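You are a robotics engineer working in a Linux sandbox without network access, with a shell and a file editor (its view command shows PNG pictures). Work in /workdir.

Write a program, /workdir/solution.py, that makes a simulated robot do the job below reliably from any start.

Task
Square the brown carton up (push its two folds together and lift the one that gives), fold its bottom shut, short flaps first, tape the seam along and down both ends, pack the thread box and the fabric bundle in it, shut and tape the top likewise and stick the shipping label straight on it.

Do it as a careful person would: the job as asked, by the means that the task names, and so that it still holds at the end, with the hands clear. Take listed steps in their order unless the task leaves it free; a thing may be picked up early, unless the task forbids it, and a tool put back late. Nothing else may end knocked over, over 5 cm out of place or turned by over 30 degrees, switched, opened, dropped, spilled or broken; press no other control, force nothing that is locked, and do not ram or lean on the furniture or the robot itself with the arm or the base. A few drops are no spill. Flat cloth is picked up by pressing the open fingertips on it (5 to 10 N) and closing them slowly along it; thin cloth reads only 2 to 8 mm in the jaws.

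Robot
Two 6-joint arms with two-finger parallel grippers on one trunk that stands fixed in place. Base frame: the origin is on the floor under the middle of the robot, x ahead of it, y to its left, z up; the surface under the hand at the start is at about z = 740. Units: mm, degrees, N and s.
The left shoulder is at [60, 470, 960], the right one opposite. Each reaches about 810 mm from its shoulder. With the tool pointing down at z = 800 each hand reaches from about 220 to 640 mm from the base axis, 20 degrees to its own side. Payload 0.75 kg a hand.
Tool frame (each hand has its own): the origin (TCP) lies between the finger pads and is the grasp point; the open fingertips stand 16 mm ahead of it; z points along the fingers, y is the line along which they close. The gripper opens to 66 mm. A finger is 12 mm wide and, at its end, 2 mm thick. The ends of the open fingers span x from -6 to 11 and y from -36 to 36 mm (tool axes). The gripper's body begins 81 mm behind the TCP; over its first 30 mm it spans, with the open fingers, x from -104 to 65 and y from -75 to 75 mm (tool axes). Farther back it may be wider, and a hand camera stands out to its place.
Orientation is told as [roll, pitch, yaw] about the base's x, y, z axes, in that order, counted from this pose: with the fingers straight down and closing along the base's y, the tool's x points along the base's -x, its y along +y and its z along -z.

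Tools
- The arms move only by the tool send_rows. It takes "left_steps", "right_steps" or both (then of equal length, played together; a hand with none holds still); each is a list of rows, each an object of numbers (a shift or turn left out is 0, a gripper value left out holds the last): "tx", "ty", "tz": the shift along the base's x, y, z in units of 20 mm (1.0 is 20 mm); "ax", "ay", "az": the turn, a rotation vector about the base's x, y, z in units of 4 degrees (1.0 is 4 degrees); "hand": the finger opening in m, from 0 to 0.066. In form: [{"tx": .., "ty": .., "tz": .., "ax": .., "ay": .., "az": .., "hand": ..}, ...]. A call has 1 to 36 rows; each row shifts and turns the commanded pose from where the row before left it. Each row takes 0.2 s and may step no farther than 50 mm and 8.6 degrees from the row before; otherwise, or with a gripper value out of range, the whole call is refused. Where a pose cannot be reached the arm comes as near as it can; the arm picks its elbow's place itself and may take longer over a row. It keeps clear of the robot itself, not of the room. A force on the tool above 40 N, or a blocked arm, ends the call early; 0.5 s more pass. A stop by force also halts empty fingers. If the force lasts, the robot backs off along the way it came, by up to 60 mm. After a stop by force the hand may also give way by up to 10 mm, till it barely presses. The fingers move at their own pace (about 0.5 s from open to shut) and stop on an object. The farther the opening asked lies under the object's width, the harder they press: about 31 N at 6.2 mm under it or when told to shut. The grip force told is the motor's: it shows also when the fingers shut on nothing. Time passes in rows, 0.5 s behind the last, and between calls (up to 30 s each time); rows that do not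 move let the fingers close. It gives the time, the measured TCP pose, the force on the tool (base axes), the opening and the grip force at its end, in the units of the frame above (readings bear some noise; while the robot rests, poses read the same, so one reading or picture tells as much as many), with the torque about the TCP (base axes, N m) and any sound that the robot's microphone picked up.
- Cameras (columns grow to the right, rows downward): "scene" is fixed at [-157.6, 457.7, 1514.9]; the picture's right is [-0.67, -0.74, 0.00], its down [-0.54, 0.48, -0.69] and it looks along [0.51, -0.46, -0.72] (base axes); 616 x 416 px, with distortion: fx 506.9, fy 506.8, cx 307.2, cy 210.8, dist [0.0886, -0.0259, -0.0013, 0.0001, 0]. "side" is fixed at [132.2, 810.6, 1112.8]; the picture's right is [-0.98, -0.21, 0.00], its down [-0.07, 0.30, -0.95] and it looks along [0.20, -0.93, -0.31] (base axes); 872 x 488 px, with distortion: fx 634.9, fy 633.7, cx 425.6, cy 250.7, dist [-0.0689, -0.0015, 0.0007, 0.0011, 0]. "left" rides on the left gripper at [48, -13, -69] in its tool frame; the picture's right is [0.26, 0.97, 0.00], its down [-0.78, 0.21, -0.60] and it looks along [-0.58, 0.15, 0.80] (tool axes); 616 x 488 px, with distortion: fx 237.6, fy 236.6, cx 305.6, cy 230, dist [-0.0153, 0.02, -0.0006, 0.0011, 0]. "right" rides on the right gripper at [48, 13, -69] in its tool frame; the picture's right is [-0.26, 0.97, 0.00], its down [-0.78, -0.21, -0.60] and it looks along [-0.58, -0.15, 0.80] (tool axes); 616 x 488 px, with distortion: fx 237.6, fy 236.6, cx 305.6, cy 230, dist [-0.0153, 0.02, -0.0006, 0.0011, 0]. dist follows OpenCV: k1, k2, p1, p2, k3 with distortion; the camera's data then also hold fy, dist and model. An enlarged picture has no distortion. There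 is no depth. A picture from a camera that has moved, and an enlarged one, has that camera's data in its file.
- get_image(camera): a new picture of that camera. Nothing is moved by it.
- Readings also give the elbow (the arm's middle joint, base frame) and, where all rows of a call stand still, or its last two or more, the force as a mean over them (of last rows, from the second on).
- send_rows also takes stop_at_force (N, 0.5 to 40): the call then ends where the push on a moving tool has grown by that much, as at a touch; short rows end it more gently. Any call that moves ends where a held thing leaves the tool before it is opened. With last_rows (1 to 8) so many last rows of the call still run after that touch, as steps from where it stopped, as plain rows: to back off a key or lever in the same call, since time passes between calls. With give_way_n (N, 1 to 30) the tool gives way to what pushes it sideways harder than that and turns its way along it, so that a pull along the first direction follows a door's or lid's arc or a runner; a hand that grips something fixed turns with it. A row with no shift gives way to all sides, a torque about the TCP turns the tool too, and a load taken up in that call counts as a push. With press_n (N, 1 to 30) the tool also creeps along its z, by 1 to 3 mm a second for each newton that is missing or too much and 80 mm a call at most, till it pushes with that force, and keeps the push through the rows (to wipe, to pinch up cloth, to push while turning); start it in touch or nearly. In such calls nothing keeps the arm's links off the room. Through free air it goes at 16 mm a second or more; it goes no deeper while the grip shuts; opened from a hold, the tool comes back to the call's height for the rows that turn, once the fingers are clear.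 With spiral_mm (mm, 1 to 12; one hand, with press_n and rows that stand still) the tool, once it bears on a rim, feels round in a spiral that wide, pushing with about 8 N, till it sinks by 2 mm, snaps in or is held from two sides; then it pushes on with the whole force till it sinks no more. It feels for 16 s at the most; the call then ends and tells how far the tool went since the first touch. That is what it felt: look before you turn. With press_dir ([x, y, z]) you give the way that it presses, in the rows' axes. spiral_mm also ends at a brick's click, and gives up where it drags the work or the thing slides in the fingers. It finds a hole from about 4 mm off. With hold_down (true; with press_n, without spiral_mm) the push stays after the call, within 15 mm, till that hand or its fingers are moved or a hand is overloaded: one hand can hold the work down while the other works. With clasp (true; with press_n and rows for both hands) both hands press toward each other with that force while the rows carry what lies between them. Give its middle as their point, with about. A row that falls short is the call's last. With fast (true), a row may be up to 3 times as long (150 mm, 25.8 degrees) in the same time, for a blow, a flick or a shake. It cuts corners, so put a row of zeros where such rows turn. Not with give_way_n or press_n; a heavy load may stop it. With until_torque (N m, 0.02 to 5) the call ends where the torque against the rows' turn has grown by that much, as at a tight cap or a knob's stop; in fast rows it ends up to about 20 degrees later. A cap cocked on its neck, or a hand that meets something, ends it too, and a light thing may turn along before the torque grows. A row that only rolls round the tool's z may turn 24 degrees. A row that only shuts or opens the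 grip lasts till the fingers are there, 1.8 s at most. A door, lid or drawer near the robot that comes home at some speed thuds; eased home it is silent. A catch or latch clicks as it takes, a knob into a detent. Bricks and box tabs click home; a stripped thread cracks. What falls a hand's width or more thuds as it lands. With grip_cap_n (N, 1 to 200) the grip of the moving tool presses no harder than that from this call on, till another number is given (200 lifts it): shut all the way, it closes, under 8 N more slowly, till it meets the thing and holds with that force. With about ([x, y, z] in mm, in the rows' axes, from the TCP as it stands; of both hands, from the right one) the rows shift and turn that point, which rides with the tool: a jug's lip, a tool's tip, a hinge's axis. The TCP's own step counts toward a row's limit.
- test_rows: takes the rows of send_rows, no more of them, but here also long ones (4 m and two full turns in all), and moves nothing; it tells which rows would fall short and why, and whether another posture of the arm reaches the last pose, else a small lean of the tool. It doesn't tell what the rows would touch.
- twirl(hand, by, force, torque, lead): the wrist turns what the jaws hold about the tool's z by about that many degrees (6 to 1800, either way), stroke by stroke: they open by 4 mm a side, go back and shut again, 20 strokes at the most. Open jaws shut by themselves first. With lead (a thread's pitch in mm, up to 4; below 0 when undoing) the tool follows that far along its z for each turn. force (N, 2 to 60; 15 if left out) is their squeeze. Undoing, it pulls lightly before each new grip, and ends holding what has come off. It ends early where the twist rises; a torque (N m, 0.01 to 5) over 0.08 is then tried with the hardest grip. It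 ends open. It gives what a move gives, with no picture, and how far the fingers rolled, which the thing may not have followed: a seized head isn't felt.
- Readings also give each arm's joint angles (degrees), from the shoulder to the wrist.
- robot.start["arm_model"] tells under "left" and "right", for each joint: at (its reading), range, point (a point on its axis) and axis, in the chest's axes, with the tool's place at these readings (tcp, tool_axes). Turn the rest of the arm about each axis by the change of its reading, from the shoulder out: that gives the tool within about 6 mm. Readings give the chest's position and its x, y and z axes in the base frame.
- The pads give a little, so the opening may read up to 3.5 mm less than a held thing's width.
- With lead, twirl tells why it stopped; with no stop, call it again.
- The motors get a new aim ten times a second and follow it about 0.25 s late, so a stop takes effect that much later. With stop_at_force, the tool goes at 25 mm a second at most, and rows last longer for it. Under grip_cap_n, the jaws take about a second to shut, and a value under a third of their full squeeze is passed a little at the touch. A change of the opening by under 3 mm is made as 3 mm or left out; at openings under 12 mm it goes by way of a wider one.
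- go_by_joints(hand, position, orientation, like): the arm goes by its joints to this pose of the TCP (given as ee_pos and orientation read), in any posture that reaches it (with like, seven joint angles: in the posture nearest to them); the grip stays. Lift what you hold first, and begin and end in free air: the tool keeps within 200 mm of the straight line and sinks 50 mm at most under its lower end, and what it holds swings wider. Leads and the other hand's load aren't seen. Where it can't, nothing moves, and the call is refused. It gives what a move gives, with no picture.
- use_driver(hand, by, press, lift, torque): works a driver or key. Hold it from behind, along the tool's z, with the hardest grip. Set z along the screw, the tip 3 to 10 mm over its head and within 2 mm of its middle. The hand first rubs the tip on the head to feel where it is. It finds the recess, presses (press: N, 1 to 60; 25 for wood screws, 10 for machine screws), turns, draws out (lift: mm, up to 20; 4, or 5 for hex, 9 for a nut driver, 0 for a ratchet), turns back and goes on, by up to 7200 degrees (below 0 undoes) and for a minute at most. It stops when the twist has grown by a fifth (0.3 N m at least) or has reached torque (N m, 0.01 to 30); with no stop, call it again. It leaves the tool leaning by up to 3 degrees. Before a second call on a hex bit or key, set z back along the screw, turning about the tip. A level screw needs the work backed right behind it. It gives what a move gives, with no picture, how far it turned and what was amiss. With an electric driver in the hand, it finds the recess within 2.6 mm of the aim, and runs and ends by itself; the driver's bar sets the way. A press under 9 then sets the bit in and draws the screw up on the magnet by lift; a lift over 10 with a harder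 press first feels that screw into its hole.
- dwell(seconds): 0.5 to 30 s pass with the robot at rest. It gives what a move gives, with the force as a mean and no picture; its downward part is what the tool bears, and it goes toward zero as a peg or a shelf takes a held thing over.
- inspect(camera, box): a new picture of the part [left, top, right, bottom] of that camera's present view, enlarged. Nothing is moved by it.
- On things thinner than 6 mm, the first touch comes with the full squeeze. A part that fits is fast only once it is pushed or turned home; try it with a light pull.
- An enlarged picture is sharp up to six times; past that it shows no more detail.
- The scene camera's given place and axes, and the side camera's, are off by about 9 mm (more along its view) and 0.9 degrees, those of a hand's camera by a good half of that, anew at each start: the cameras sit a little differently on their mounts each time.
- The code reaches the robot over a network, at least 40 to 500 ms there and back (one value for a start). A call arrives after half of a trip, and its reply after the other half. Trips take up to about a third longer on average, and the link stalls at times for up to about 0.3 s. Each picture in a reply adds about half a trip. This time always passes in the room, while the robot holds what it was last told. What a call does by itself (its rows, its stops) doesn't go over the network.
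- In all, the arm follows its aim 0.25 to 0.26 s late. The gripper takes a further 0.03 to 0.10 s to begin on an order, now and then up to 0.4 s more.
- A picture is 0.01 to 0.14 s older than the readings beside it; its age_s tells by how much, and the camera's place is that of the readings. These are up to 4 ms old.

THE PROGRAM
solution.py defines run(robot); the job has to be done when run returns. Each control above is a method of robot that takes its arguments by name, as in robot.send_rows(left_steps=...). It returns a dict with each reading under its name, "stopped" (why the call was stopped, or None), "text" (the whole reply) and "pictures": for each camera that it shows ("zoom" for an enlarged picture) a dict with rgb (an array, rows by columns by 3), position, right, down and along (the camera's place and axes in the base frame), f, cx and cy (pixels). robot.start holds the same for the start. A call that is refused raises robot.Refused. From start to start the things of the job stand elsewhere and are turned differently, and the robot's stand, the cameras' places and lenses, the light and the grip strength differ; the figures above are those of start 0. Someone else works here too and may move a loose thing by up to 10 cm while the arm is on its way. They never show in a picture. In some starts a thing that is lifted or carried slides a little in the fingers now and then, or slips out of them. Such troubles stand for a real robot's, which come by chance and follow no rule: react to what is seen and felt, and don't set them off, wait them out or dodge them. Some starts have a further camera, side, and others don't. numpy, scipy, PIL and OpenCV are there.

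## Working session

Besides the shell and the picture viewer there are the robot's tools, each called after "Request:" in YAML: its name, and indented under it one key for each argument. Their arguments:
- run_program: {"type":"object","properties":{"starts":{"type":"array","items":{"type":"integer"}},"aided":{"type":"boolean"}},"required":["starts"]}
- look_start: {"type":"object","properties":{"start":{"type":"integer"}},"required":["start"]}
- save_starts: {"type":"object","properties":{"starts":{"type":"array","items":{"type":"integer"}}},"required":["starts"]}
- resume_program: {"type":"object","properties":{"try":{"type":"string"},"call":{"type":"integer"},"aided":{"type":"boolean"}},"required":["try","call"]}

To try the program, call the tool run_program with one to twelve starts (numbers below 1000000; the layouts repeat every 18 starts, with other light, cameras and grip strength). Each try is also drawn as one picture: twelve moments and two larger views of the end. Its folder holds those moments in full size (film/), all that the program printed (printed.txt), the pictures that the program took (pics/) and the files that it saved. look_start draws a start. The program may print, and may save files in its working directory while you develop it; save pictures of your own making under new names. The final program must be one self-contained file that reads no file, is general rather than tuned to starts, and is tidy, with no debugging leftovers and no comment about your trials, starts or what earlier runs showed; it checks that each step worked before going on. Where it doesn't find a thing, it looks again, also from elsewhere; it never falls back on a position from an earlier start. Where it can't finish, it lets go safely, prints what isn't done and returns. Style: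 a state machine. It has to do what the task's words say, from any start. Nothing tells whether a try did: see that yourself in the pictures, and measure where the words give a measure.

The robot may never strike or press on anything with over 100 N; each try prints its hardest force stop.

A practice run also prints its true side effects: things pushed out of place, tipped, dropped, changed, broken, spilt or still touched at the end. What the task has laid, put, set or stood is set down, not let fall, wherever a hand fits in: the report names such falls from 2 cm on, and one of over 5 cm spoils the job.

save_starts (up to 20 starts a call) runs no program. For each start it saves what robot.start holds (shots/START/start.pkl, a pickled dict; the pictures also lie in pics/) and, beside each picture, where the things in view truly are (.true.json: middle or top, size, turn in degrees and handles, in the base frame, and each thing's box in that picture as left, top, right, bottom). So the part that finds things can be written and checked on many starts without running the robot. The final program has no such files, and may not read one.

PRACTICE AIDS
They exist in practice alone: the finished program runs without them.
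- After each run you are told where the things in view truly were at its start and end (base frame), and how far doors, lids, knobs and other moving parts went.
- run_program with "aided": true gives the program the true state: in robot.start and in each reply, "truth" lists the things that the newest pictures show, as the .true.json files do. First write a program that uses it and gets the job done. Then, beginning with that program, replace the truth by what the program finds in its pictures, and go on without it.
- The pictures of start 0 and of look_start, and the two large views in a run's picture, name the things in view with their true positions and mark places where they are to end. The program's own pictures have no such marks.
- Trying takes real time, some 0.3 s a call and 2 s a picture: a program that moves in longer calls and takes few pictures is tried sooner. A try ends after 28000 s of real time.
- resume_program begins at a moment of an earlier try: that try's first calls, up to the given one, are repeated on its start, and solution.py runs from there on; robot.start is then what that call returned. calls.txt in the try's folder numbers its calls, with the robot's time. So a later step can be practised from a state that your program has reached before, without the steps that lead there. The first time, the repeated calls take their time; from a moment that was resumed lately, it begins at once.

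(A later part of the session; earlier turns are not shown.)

```bash
cd /workdir; cat src/c_things.py src/d_view.py src/e_eyes.py
```

```text
# ---------------------------------------------------------------- the things of the job

CARD = 3.5                      # thickness of the carton's board
HALF = vec(105, 75)             # half the inner length and width
HEIGHT = 101.0                  # of the walls
FLAP = 76.0
# A standing carton's frame has its origin level with the upper hinges, x along the seam and away from the robot.
# Each upper flap: its turn about z, the hinge's distance and height, half its length.
FLAPS = {"left": (0, 75, 0, 102), "right": (180, 75, 0, 102), "far": (-90, 105, -4, 72), "near": (90, 105, -4, 72)}


def flap(name, angle):
    """A flap's frame: x along its hinge, y out through it, z to its edge. It is upright at 0 and shut at 90."""
    spin, out, height, _ = FLAPS[name]
    return Pose(R=rz(spin)) @ Pose((0, out, height), rx(angle))


# The tape gun's frame has its origin in its middle, x along the handle to the nose and z up as it lies.
ROLLER = vec(141.5, -50.5, 0)
ROLLER_RADIUS = 12.0
GUN_PITCH = 54.5  # by which it tips in the hand as it is lifted
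GUN_WEIGHT, GUN_BALANCE = 4.0, vec(20, 0, 0)
NOSE_DOWN = np.array([[0, 1.0, 0], [0, 0, -1], [-1, 0, 0]])  # its axes, upright over the seam, in the carton's frame


# What a camera is to find is given as flat, convex faces: an array of faces by corners by coordinates.

def box_faces(low, high):
    return block(low, high)[[[0, 1, 3, 2], [4, 6, 7, 5], [0, 4, 5, 1], [2, 3, 7, 6], [1, 5, 7, 3]]]


def carton_faces(wall, upper, lower=0.0):
    """The standing carton with its short walls at this angle to the long ones, and its flaps at these angles."""
    slant, faces = vec(cos(wall), sin(wall), 0), []
    for (spin, _, height, half), angle in zip(FLAPS.values(), upper):
        long, side = height == 0, cos(spin) - sin(spin)
        along, out = (EX, side * EY) if long else (slant, side * vec(sin(wall), -cos(wall), 0))
        middle = side * (HALF[1] * slant if long else HALF[0] * EX) - HEIGHT / 2 * EZ
        spans = [(middle + CARD / 2 * out + HEIGHT / 2 * EZ, -HEIGHT * EZ, half + 4.5)]
        for up, bend in ((EZ, angle), (-EZ, lower)):
            root = middle + (HEIGHT / 2 + height) * up + CARD / 2 * (cos(bend) * out + sin(bend) * up)
            spans.append((root, FLAP * (cos(bend) * up - sin(bend) * out), half))
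        faces += [[root - width * along, root + width * along, root + span + width * along, root + span - width * along]
                  for root, span, width in spans]
    return np.array(faces)


def lying_faces(wall):
    """The open carton on a long wall: its frame has its origin under that wall's middle and x along the bore."""
    wall = max(wall, 0)
    middle = Pose((-HEIGHT / 2, -HALF[1] * cos(wall), CARD + HALF[1] * sin(wall)), axes(-EX, x=-EY))
    return middle(carton_faces(wall, np.zeros(4)))


def tipped_faces(*flaps):
    """The carton on a short wall: its frame has its origin in its middle and x toward the taped bottom."""
    return Pose(-HEIGHT / 2 * EX, axes(-EX, x=EZ))(carton_faces(90, flaps, 90))


def gun_faces():
    """The gun's red parts: its handle and the hub of its roll."""
    handle = box_faces((-153, -27, -16), (-23, -7, 14))
    return np.vstack([handle[:, [0, 1, 2, 3] + [3] * 16], [drum(36, 9.5, 36, 26, 26)[::2]]])


def finger_faces(opening, back=36.0):
    """Both fingers, from their tips so far back, in the tool's frame."""
    tip = [(x, y, TIP) for x in (-3.3, 7.4) for y in (0, 2)]
    base = [(x, y, TIP - back) for x in (-3.3 - 0.16 * back, 7.4 + 0.25 * back) for y in (0, 2 + 0.35 * back)]
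    finger = (np.array(base + tip) + (0, opening / 2, 0))[[[0, 1, 5, 4], [2, 3, 7, 6], [0, 2, 6, 4], [1, 3, 7, 5]]]
    return np.vstack([finger, finger * (1, -1, 1)])


class Shape:
    """A thing that stands on the table, told by values: its x, y and yaw, then the angles of its hinges.

    own(*angles) gives its faces in its own frame, which is at this height. The angles are mostly near one of the
    usual sets, by about their spreads; those with a range may be anywhere in it.
    """

    def __init__(self, own, height, colour, period=180, usual=((),), spreads=(), ranges=()):
        self.own, self.height, self.colour, self.period, self.usual = own, height, colour, period, usual
        self.spreads, self.ranges = vec(20, 20, 10, *spreads), dict(ranges)

    def pose(self, values):
        return flat_pose(*values[:3], self.height)

    def faces(self, values):
        return self.pose(values)(self.own(*values[3:]))


def standing(height, lower):
    usual = [(90, 0, 0, 0, 0), (90, -22, -32, -5, -5), (90, -22, -32, 76, 76), (90, 53, 53, 80, 80), (90, 90, 90, 90, 90)]
    return Shape(lambda wall, *flaps: carton_faces(wall, flaps, lower), height, "brown", 180, usual, (3, 10, 10, 10, 10),
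                 dict.fromkeys(range(4, 8), range(-42, 91, 6)))


STANCES = {
    "lying": Shape(lying_faces, TABLE, "brown", 180, [(0,), (22,), (55,), (88,)], [12], {3: range(0, 101, 10)}),
    "bottom": standing(TABLE + FLAP - 1 + HEIGHT, 0),
    "tipped": Shape(tipped_faces, TABLE + CARD + HALF[0], "brown", 360, [(0, 0, 0, 0)], [4] * 4),
    "top": standing(TABLE + CARD + HEIGHT, 90)}
TALLEST = {"lying": 160, "bottom": 256, "tipped": 220, "top": 184}
THINGS = {
    "thread box": Shape(lambda: box_faces((-62.5, -26, 0), (62.5, 26, 44)), TABLE, "teal"),
    "fabric bundle": Shape(lambda: np.vstack([box_faces((x, -27, 31), (x + 46, 27, 38)) for x in (-65, 19)]), TABLE, "red"),
    "tape gun": Shape(gun_faces, TABLE + 29, "red", 360),
    "label": Shape(lambda: box_faces((-57, -38, 0), (57, 38, 0))[4:], TABLE + 75, "white")}
STUCK_LABEL = Shape(THINGS["label"].own, TABLE + 2 * CARD + HEIGHT, "white")
Held = namedtuple("Held", "faces colour spreads")  # a thing that rides with a hand: its faces in the tool's frame
# ---------------------------------------------------------------- fitting faces to pictures

BLUR = 0.7  # pixels by which a thing's colour ends short of its outline


def ramp(values, low, high):
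    return np.clip((values - low) / (high - low), 0, 1)


def sample(image, points):
    """The image's values at an array of rows by columns of points."""
    points = points.astype(np.float32)
    return cv2.remap(image, points[..., 0], points[..., 1], cv2.INTER_LINEAR, borderMode=cv2.BORDER_REPLICATE)


def mount_of(hand):
    """Where a hand's camera is meant to sit, in the tool's frame."""
    side = SIDE[hand]
    return Pose((47.8, -13.4 * side, -68.5), axes((-0.577, 0.155 * side, 0.802), x=vec(0.259 * side, 0.966, 0)))


class Calibration:
    """What the pictures have told of each arm's errors, in degrees: six of its joints and three of its camera."""

    def __init__(self):
        blocks = []
        for hand in HANDS:
            q = inverse(hand, Pose((380, 150 * SIDE[hand], 850), DOWN))
            shifts = np.array([forward(hand, q + e[:6]).p - forward(hand, q).p for e in np.eye(9)]) / 5
            blocks.append(np.linalg.inv(np.diag(vec(1.3, 0.9, 0.8, 2.8, 1.5, 2.6, 0.4, 0.4, 0.4) ** -2) + shifts @ shifts.T))
        self.errors, self.prior = np.zeros(18), block_diag(*blocks)
        self.root = np.linalg.cholesky(self.prior)  # of the errors' covariance
        self.seats = {hand: [] for hand in HANDS}   # the camera's places as the fingertips have shown them

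    def of(self, hand, change=0.0):
        return (self.errors + change).reshape(2, 9)[HANDS.index(hand)]

    def mount(self, hand, change=0.0):
        seat = np.median(self.seats[hand], axis=0) if self.seats[hand] else mount_of(hand).p
        return Pose(seat, mount_of(hand).R).turned(self.of(hand, change)[6:], vec(0, 0, TIP))

    def camera(self, hand, read, q):
        """The camera's pose for these readings, and how it sways with what is not known yet."""
        here, *others = [read @ skew(hand, q, self.of(hand, change)[:6]) @ self.mount(hand, change)
                         for change in np.vstack([np.zeros(18), 0.01 * self.root.T])]
        return here, 100 * np.array([np.r_[off.p, turn_of(off.R)] for off in (here.inv() @ other for other in others)]).T

    def learn(self, change, covariance):
        self.errors = self.errors + self.root @ change
        self.root = np.linalg.cholesky(self.root @ covariance @ self.root.T + 0.003 * self.prior)


class View:
    """A hand camera's picture without its distortion, told apart by colours."""

    def __init__(self, picture, hand, opening, joints, calibration):
        self.f, self.centre = picture["f"], vec(picture["cx"], picture["cy"])
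        lens = np.array([[self.f, 0, self.centre[0]], [0, self.f, self.centre[1]], [0, 0, 1]])
        given = lens * [[1, 1, 1], [1, picture.get("fy", self.f) / self.f, 1], [1, 1, 1]]
        rgb = cv2.undistort(np.array(picture["rgb"]), given, np.array(picture.get("dist", np.zeros(5)), float), None, lens)
        self.size = vec(rgb.shape[1], rgb.shape[0])
        read = Pose(picture["position"], axes(picture["along"], x=vec(*picture["right"]))) @ mount_of(hand).inv()
        self.camera, self.sway = calibration.camera(hand, read, joints)
        self.mount, self.play = calibration.mount(hand), np.repeat((2.0, 0.45), 3)
        red, green, blue = np.moveaxis(np.log(cv2.GaussianBlur(rgb.astype(np.float32), (0, 0), 0.7) + 8), 2, 0)
        light, warmth, redness = (red + green + blue) / 3, red - blue, red - green
        grey = (np.abs(warmth) < 0.3) & (np.abs(redness) < 0.2) & (light > 4.4)
        if grey.mean() > 0.03:
            warmth, redness = warmth - np.median(warmth[grey]), redness - np.median(redness[grey])
        self.shades = np.dstack([light, warmth, redness])
        self.colours = {"brown": ramp(warmth, 0.28, 0.55) * ramp(redness, 0.85, 0.65), "red": ramp(redness, 0.55, 0.85),
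                        "teal": ramp(redness, -0.2, -0.45), "white": ramp(light, 4.4, 5.3) * ramp(np.abs(warmth), 0.6, 0.4),
                        "black": ramp(light, 4.55, 4.15) * ramp(np.abs(warmth), 0.6, 0.35)}
        fingers = cv2.dilate(self.paint(self.mount.inv()(finger_faces(opening, 62))), np.ones((9, 9), np.uint8)) > 0
        robot = (fingers | (self.colours["black"] > 0.6)).astype(np.float32)
        self.hidden = {**dict.fromkeys(self.colours, robot), "white": fingers.astype(np.float32), "black": 0 * robot}
        self.rgb = rgb

    def seen_from(self, camera, play=(0.5, 0.3)):
        """The same picture with the camera's pose known but for this play, in mm and degrees."""
        view = copy(self)
        view.camera, view.sway, view.play = camera, 0 * self.sway, np.repeat(play, 3)
        return view

    def project(self, points):
        """Where points of the camera's frame lie in the picture."""
        return self.centre + self.f * points[..., :2] / np.maximum(points[..., 2:], 4)

    def paint(self, faces):
        mask = np.zeros(self.size[::-1].astype(int), np.uint8)
        for face in self.project(faces):
            cv2.fillConvexPoly(mask, np.round(face * 16).astype(np.int32), 1, shift=4)
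        return mask

    def depth(self, faces, points):
        """How far off the nearest of the faces is behind each of these points of the picture."""
        rays = np.column_stack([(points - self.centre) / self.f, np.ones(len(points))])
        normals = np.cross(faces[:, 1] - faces[:, 0], faces[:, 2] - faces[:, 1])
        offsets = np.sum(normals * faces[:, 0], axis=1)
        sides = np.cross(faces, np.roll(faces, -1, axis=1)) * np.sign(offsets)[:, None, None]
        slopes = normals @ rays.T
        inside = (sides @ rays.T >= 0).all(axis=1) & (slopes != 0)
        return np.where(inside, offsets[:, None] / np.where(inside, slopes, 1), np.inf).min(axis=0)

    def edges(self, faces):
        """Points on the visible edges: their shares of the corners, places, normals, and whether they are outline."""
        corners = faces.reshape(-1, 3)
        index = np.arange(len(corners)).reshape(faces.shape[:2])
        a, b = index.ravel(), np.roll(index, -1, axis=1).ravel()
        length = np.linalg.norm(self.project(corners[a]) - self.project(corners[b]), axis=1)
        counts = np.ceil(np.minimum(length / 7, 60)).astype(int)
        a, b = np.repeat(a, counts), np.repeat(b, counts)
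        share = np.concatenate([(np.arange(n) + 0.5) / max(n, 1) for n in counts])[:, None]
        spots = corners[a] + share * (corners[b] - corners[a])
        points = self.project(spots)
        normals = (self.project(spots + 1e-3 * (corners[b] - corners[a])) - points) @ [[0, -1], [1, 0]]
        normals /= np.linalg.norm(normals, axis=1, keepdims=True) + 1e-12
        here, before, behind = self.depth(faces, np.vstack([points, points + 2.5 * normals, points - 2.5 * normals])).reshape(3, -1)
        before, behind = np.isfinite(before), np.isfinite(behind)
        keep = (spots[:, 2] > 25) & (here > spots[:, 2] - 3) & (before | behind) & (np.abs(points - self.size / 2) < self.size / 2 - 9).all(axis=1)
        normals[before] *= -1
        return (a[keep], b[keep], share[keep]), points[keep], normals[keep], (before != behind)[keep]

    def outline(self, faces):
        """Points on the faces' outline, in the camera's frame, and their normals in the picture."""
        (a, b, share), _, normals, outline = self.edges(faces)
        corners = faces.reshape(-1, 3)
        return (corners[a] + share * (corners[b] - corners[a]))[outline], normals[outline]

    def steps(self, colour, points, normals, outline, reach):
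        """How much like an edge the picture is at each pixel along the normals; nan where that can't be seen."""
        spots = points[:, None] + (np.arange(-reach - 2, reach + 3) - BLUR * outline[:, None])[..., None] * normals[:, None]
        like, shades, hidden = (sample(image, spots) for image in (self.colours[colour], self.shades, self.hidden[colour]))

        def drop(v):
            return (v[:, :-4] + 1.5 * v[:, 1:-3] - 1.5 * v[:, 3:-1] - v[:, 4:]) / 2.5

        contrast = np.minimum(np.linalg.norm(drop(shades), axis=2), 0.7)
        steps = np.where(outline[:, None], np.minimum(drop(like) + 0.5 * contrast, 3 * drop(like)),
                         1.5 * (colour != "black") * contrast * np.maximum(like[:, :-4], like[:, 4:]))
        return np.where(hidden[:, :-4] + hidden[:, 2:-2] + hidden[:, 4:] > 0.3, np.nan, steps)

    def match(self, faces, colour):
        """How well faces in the camera's frame explain the picture: the evidence, and the outline's points found and sought."""
        _, points, normals, outline = self.edges(faces)
        if not len(points):
            return 0.0, 0, 0
        steps = self.steps(colour, points, normals, outline, 1).max(axis=1)
        seen = np.isfinite(steps)
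        area = ((2 * self.colours[colour] - 1) * (1 - self.hidden[colour]))[self.paint(faces) > 0].sum()
        return area / 80 + np.sum(np.minimum(steps[seen], 0.7) - 0.14), np.sum(steps[seen & outline] > 0.25), np.sum(seen & outline)


class Fit:
    """A shape with its edges moved onto those in the views, and the cameras as they fit best.

    An edge is looked for within each of the reaches in turn. The more trust, the less the given values change.
    """

    def __init__(self, shape, values, views, reaches=(22, 16, 12, 8, 5, 4, 3), after=None, trust=1.0):
        self.shape, self.views, self.spreads = shape, views, shape.spreads / trust
        count, plays = len(values), block_diag(*(np.diag(view.play) for view in views))
        sways = [np.hstack([view.sway, play]) for view, play in zip(views, np.split(plays, len(views)))]
        self.change = np.r_[np.zeros(count), after.change[count:] if after else np.zeros(sways[0].shape[1])]
        self.covariance = np.eye(len(self.change))
        for reach in (*reaches, None):
            self.values = values + self.change[:count] * self.spreads
            offs = [sway @ self.change[count:] for sway in sways]
            self.cameras = [view.camera @ Pose(off[:3], turn(off[3:])) for view, off in zip(views, offs)]
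            if reach:
                self.improve(sways, reach)
        evidence, self.found, self.sought = self.judge(self.values)
        self.merit = evidence * self.found

    def improve(self, sways, reach):
        count = len(self.values)
        trials = np.array([self.shape.faces(self.values + step * self.spreads) for step in 1e-3 * np.eye(count + 1, count, -1)])
        slopes, misses, weights = [np.zeros((0, len(self.change)))], [[]], [[]]
        for view, camera, sway in zip(self.views, self.cameras, sways):
            local = camera.inv()(trials)
            local = np.vstack([local, [Pose(e[:3], turn(e[3:])).inv()(local[0]) for e in 1e-3 * np.eye(6)]])
            (a, b, share), points, normals, outline = view.edges(local[0])
            if not len(points):
                continue
            steps = np.nan_to_num(view.steps(self.shape.colour, points, normals, outline, reach + 1))
            inner = steps[:, 1:-1]
            peaks = np.where((inner >= steps[:, :-2]) & (inner >= steps[:, 2:]), inner, 0)
            best = np.argmax(np.minimum(peaks, 0.6) * (1 - 0.6 * np.abs(np.arange(-reach, reach + 1)) / reach), axis=1)
            rows = np.arange(len(best))
            before, peak, behind = (steps[rows, best + i] for i in range(3))
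            corners = local.reshape(len(local), -1, 3)
            spots = view.project(corners[1:, a] + share * (corners[1:, b] - corners[1:, a]))
            moved = 1e3 * np.sum((spots - points) * normals, axis=2).T
            slopes.append(np.hstack([moved[:, :count], moved[:, count:] @ sway]))
            misses.append(best - reach + np.clip(0.5 * (before - behind) / np.minimum(before - 2 * peak + behind, -1e-3), -0.5, 0.5))
            weights.append(ramp(peaks[rows, best], 0.1, 0.4) * np.where(outline, 0.12, 0.05 if reach < 10 else 0.01))
        slopes, misses, weights, step = np.vstack(slopes), np.concatenate(misses), np.concatenate(weights), 0 * self.change
        for scale in (reach, reach / 2, reach / 3, reach / 4):
            weighted = slopes.T * weights / (1 + ((misses - slopes @ step) / scale) ** 2)
            self.covariance = np.linalg.inv(weighted @ slopes + np.eye(len(step)))
            step = self.covariance @ (weighted @ misses - self.change)
        self.change = self.change + step

    def judge(self, values):
        """The evidence for these values in all views, and which share is found of how many points of the outline."""
        faces = self.shape.faces(values)
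        evidence, found, sought = np.sum([view.match(camera.inv()(faces), self.shape.colour)
                                          for view, camera in zip(self.views, self.cameras)], axis=0)
        return evidence, found / (sought + 5), sought

    def in_sight(self):
        """Which share of the corners is in the picture and clear of the fingers, in the best view."""
        corners = self.shape.faces(self.values)[:, :4].reshape(1, -1, 3)
        return max(1 - sample(np.pad(view.hidden["white"], 1, constant_values=1), 1 + view.project(camera.inv()(corners))).mean()
                   for view, camera in zip(self.views, self.cameras))

    def refined(self):
        """Tries each of the shape's hinges at all its angles, and fits again."""
        values = self.values
        for index, angles in self.shape.ranges.items():
            trials = [values] + [np.r_[values[:index], angle, values[index + 1:]] for angle in angles]
            values = max(trials, key=lambda trial: self.judge(trial)[0])
        return max(self, Fit(self.shape, values, self.views, (12, 8, 5, 4, 3), self), key=lambda fit: fit.merit)


def candidates(faces, views, colour, low, high, yaws, count):
    """The likeliest x, y and yaw, within a part of the table, of faces that are given at x, y and yaw 0."""
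    middles = faces.mean(axis=1, keepdims=True)
    inner = (middles + 0.75 * (faces[:, ::faces.shape[1] // 4] - middles)).reshape(-1, 3)
    places = np.array([(x, y, 0) for x in np.arange(low[0], high[0], 10) for y in np.arange(low[1], high[1], 10)])
    scores = np.zeros((len(yaws), len(places)))
    for view in views:
        hidden = view.hidden[colour]
        like = np.pad(view.colours[colour] * (1 - hidden) + 0.35 * hidden, 1, constant_values=0.35)
        shifts = (places - places.mean(axis=0)) @ view.camera.R
        for score, yaw in zip(scores, yaws):
            seen_from = view.camera.inv() @ Pose(places.mean(axis=0), rz(yaw))
            spots, normals = view.outline(seen_from(faces))
            some = slice(None, None, 1 + len(spots) // 40)
            spots, outward = spots[some], np.pad(normals[some], ((0, 0), (0, 1)))
            for sign, points in ((0.4, seen_from(inner)), (0.6, spots - 7 * outward), (-1, spots + 9 * outward)):
                if len(points):
                    score += sign * sample(like, 1 + view.project(shifts[:, None] + points)).mean(axis=1)
    found = []
    for _ in range(count):
        k, i = np.unravel_index(scores.argmax(), scores.shape)
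        found.append(vec(*places[i, :2], yaws[k]))
        scores[np.ix_(np.abs(wrap(yaws - yaws[k])) < 25, np.linalg.norm(places - places[i], axis=1) < 40)] = -9
    return found


def vantage(target, azimuth, elevation, distance):
    """The tool pose from which a hand's camera sees the target just over the fingertips."""
    back = rz(azimuth) @ (cos(elevation), 0, sin(elevation))
    R = axes(-back, x=rz(azimuth) @ (sin(elevation), 0, -cos(elevation))) @ ry(17)
    return Pose(target + distance * back - R @ (48, 0, -69), R)
# ---------------------------------------------------------------- looking

MIDDLE = vec(410, -15, 830)  # of the space in front of the robot
CARTON_VANTAGES = ((138, 55, 430), (160, 62, 430), (110, 50, 410), (150, 42, 420))  # azimuth, elevation, distance
SIDE_VANTAGES = (((410, 330), 175, 470), ((580, 340), 170, 430), ((330, 300), 150, 400), ((500, 200), 140, 420), ((520, 450), 195, 420))


def search(shapes, views, middle, reach):
    """The best fit of any of the shapes within reach of a place on the table."""
    fits = []
    for shape in shapes:
        yaws = np.arange(0, shape.period, 10.0) - 130
        for usual in shape.usual:
            places = candidates(shape.faces(np.r_[0, 0, 0, usual]), views, shape.colour, middle[:2] - reach, middle[:2] + reach,
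                                yaws, shape.period // 180 + 1 if usual else 8)
            fits += [Fit(shape, np.r_[place, usual], views) for place in places]
    return max((fit.refined() for fit in sorted(fits, key=lambda fit: -fit.merit)[:3]), key=lambda fit: fit.merit)


class Eyes:
    """Finds things with the hands' cameras, and learns the arms' errors from each find."""

    def __init__(self, robot, arms):
        self.robot, self.arms, self.calibration = robot, arms, Calibration()
        self.seen = {}  # the newest fit of each thing

    def view(self, hand):
        picture = self.robot.get_image(camera=hand)["pictures"][hand]
        opening, seats = self.arms.opening[hand], self.calibration.seats[hand]
        if opening > WIDE - 2 and len(seats) < 5:
            view = View(picture, hand, opening, self.arms.joints[hand], self.calibration)
            fingers = Held(lambda _: finger_faces(opening), "black", np.zeros(0))
            fits = [Fit(fingers, np.zeros(0), [view.seen_from(mount_of(hand).shifted(shift), (6, 0.01))])
                    for shift in np.vstack([np.zeros(3), 7 * np.eye(3), -7 * np.eye(3)])]
            best = max(fits, key=lambda fit: fit.merit)
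            if best.found > 0.6:
                seats.append(best.cameras[0].p)
        return View(picture, hand, opening, self.arms.joints[hand], self.calibration)

    def views_from(self, hands, target, azimuth, elevation, distance):
        self.arms.travel({h: vantage(target, SIDE[h] * azimuth, elevation, distance) for h in hands}, dict.fromkeys(hands, WIDE))
        return [self.view(h) for h in hands]

    def pose(self, name):
        return self.seen[name].shape.pose(self.seen[name].values)

    def accept(self, name, fit):
        """Keeps a fit and what it has shown of the arms."""
        errors = slice(len(fit.values), len(fit.values) + 18)
        self.calibration.learn(fit.change[errors], fit.covariance[errors, errors])
        for hand in HANDS:
            self.arms.correct(hand, self.calibration.of(hand)[:6])
        self.seen[name] = fit
        if name == "carton":
            place = flat_pose(*fit.values[:3])
            corners = place.inv()(fit.shape.faces(fit.values)).reshape(-1, 3)
            middle = (corners.min(axis=0) + corners.max(axis=0)) * (0.5, 0.5, 0)
            self.arms.obstacle = place @ Pose(middle), corners.max(axis=0) - middle + 2
        return self.pose(name)

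    def carton(self, stances, possible, hands):
        """Finds the carton in one of the stances, or else in any possible one, and tells in which."""
        place = self.pose("carton").p if "carton" in self.seen else MIDDLE
        self.arms.obstacle = flat_pose(*place[:2], 0), vec(190, 215, max(TALLEST[stance] for stance in stances))
        for attempt, angles in enumerate(CARTON_VANTAGES):
            views = self.views_from(hands, MIDDLE, *angles)
            known = "carton" in self.seen and not attempt
            fit = search([STANCES[s] for s in (stances if attempt < 2 else possible)], views, place, 140 if known else 230)
            if fit.found > 0.72 - 0.04 * attempt and fit.in_sight() > 0.5:
                self.accept("carton", fit)
                return next(stance for stance, shape in STANCES.items() if shape is fit.shape)
        raise Trouble("the carton is not to be seen")

    def thing(self, name, hand, closely=True):
        """Finds a thing on a hand's side of the table."""
        shape = THINGS[name]
        places = [(vec(x, SIDE[hand] * y, shape.height), azimuth, distance) for (x, y), azimuth, distance in SIDE_VANTAGES]
        if name in self.seen:
            places.insert(0, (self.pose(name).p, None, 330))
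        for attempt in range(8):
            if not places:
                break
            target, azimuth, distance = places.pop(0)
            near = azimuth is None
            if near:
                azimuth = 180 + SIDE[hand] * heading(target - shoulder(hand))
                target = target - rz(SIDE[hand] * (azimuth - 180)) @ (30, 0, 0)
            if ease(hand, vantage(target, SIDE[hand] * azimuth, 60, distance)) > 0:
                fit = search([shape], self.views_from([hand], target, azimuth, 60, distance), target, 150 if near else 300)
                if fit.found > 0.62 and fit.in_sight() > 0.7:
                    pose = self.accept(name, fit)
                    if near or not closely or np.linalg.norm(pose.p - target) < 60:
                        return pose
                    places.insert(0, (pose.p, None, 330))
                    closely = False
        raise Trouble("the %s is not to be seen" % name)

    def again(self, name, hands):
        """Looks at a thing from where the hands are. Gives its pose, or None if it is not seen near where it was."""
        last, views = self.seen[name], [self.view(h) for h in hands]
        fit = max((Fit(last.shape, last.values, views, reaches, trust=2.5) for reaches in ((12, 8, 5, 4, 3), (34, 24, 16, 10, 6, 4, 3))),
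                  key=lambda fit: fit.merit)
        return self.accept(name, fit) if fit.found > 0.55 else None

    def shows_inside(self, name):
        """Whether a thing's colour is seen through the mouth of the carton as it was last found."""
        fit, pixels = self.seen["carton"], 0
        mouth = self.pose("carton")(box_faces((*-HALF, 0), (*HALF, 0))[4:])
        for view, camera in zip(fit.views, fit.cameras):
            pixels += np.sum(view.paint(camera.inv()(mouth)) * (view.colours[THINGS[name].colour] > 0.6))
        return pixels > 60

    def taped_share(self):
        """Which share of the seam is more orange than the flaps beside it, on the carton as it was last found."""
        fit = self.seen["carton"]
        along, across = np.meshgrid(np.arange(-95, 96, 10.0), (-10, 0, 10, -58, -48, 48, 58))
        points, taped = self.pose("carton")(np.dstack([along, across, np.full_like(along, CARD)])), False
        for view, camera in zip(fit.views, fit.cameras):
            warmth = sample(view.shades, view.project(camera.inv()(points)))[..., 1]
            taped = taped | (np.median(warmth[:3], axis=0) - np.median(warmth[3:], axis=0) > 0.25)
        return taped.mean()

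    def stuck_label(self):
        """The label's pose on the carton as it was last found, or None if it is not seen on it."""
        fit, box = self.seen["carton"], self.pose("carton")
        views = [view.seen_from(camera) for view, camera in zip(fit.views, fit.cameras)]
        label = max((Fit(STUCK_LABEL, np.r_[box((x, y, 0))[:2], box.yaw], views) for x in (-25, 0, 25) for y in (0, 30)),
                    key=lambda fit: fit.merit)
        pose = STUCK_LABEL.pose(label.values)
        return pose if label.found > 0.6 and (np.abs(box.inv()(pose.p))[:2] < HALF).all() else None

    def gun_hold(self):
        """The right tool's pose in the frame of the tape gun that it holds."""
        view = self.view("right")
        view = view.seen_from(view.mount)
        held = Held(lambda v: gun_hold(v[0], (v[1], -18, v[2])).inv()(gun_faces()), "red", vec(2.5, 10, 2.5))
        best = max((Fit(held, vec(GUN_PITCH, along, 0), [view]) for along in (-66, -54)), key=lambda fit: fit.merit)
        if best.found < 0.5:
            raise Trouble("the tape gun does not sit in the hand as it should")
        return gun_hold(best.values[0], (best.values[1], -18, best.values[2]))
```

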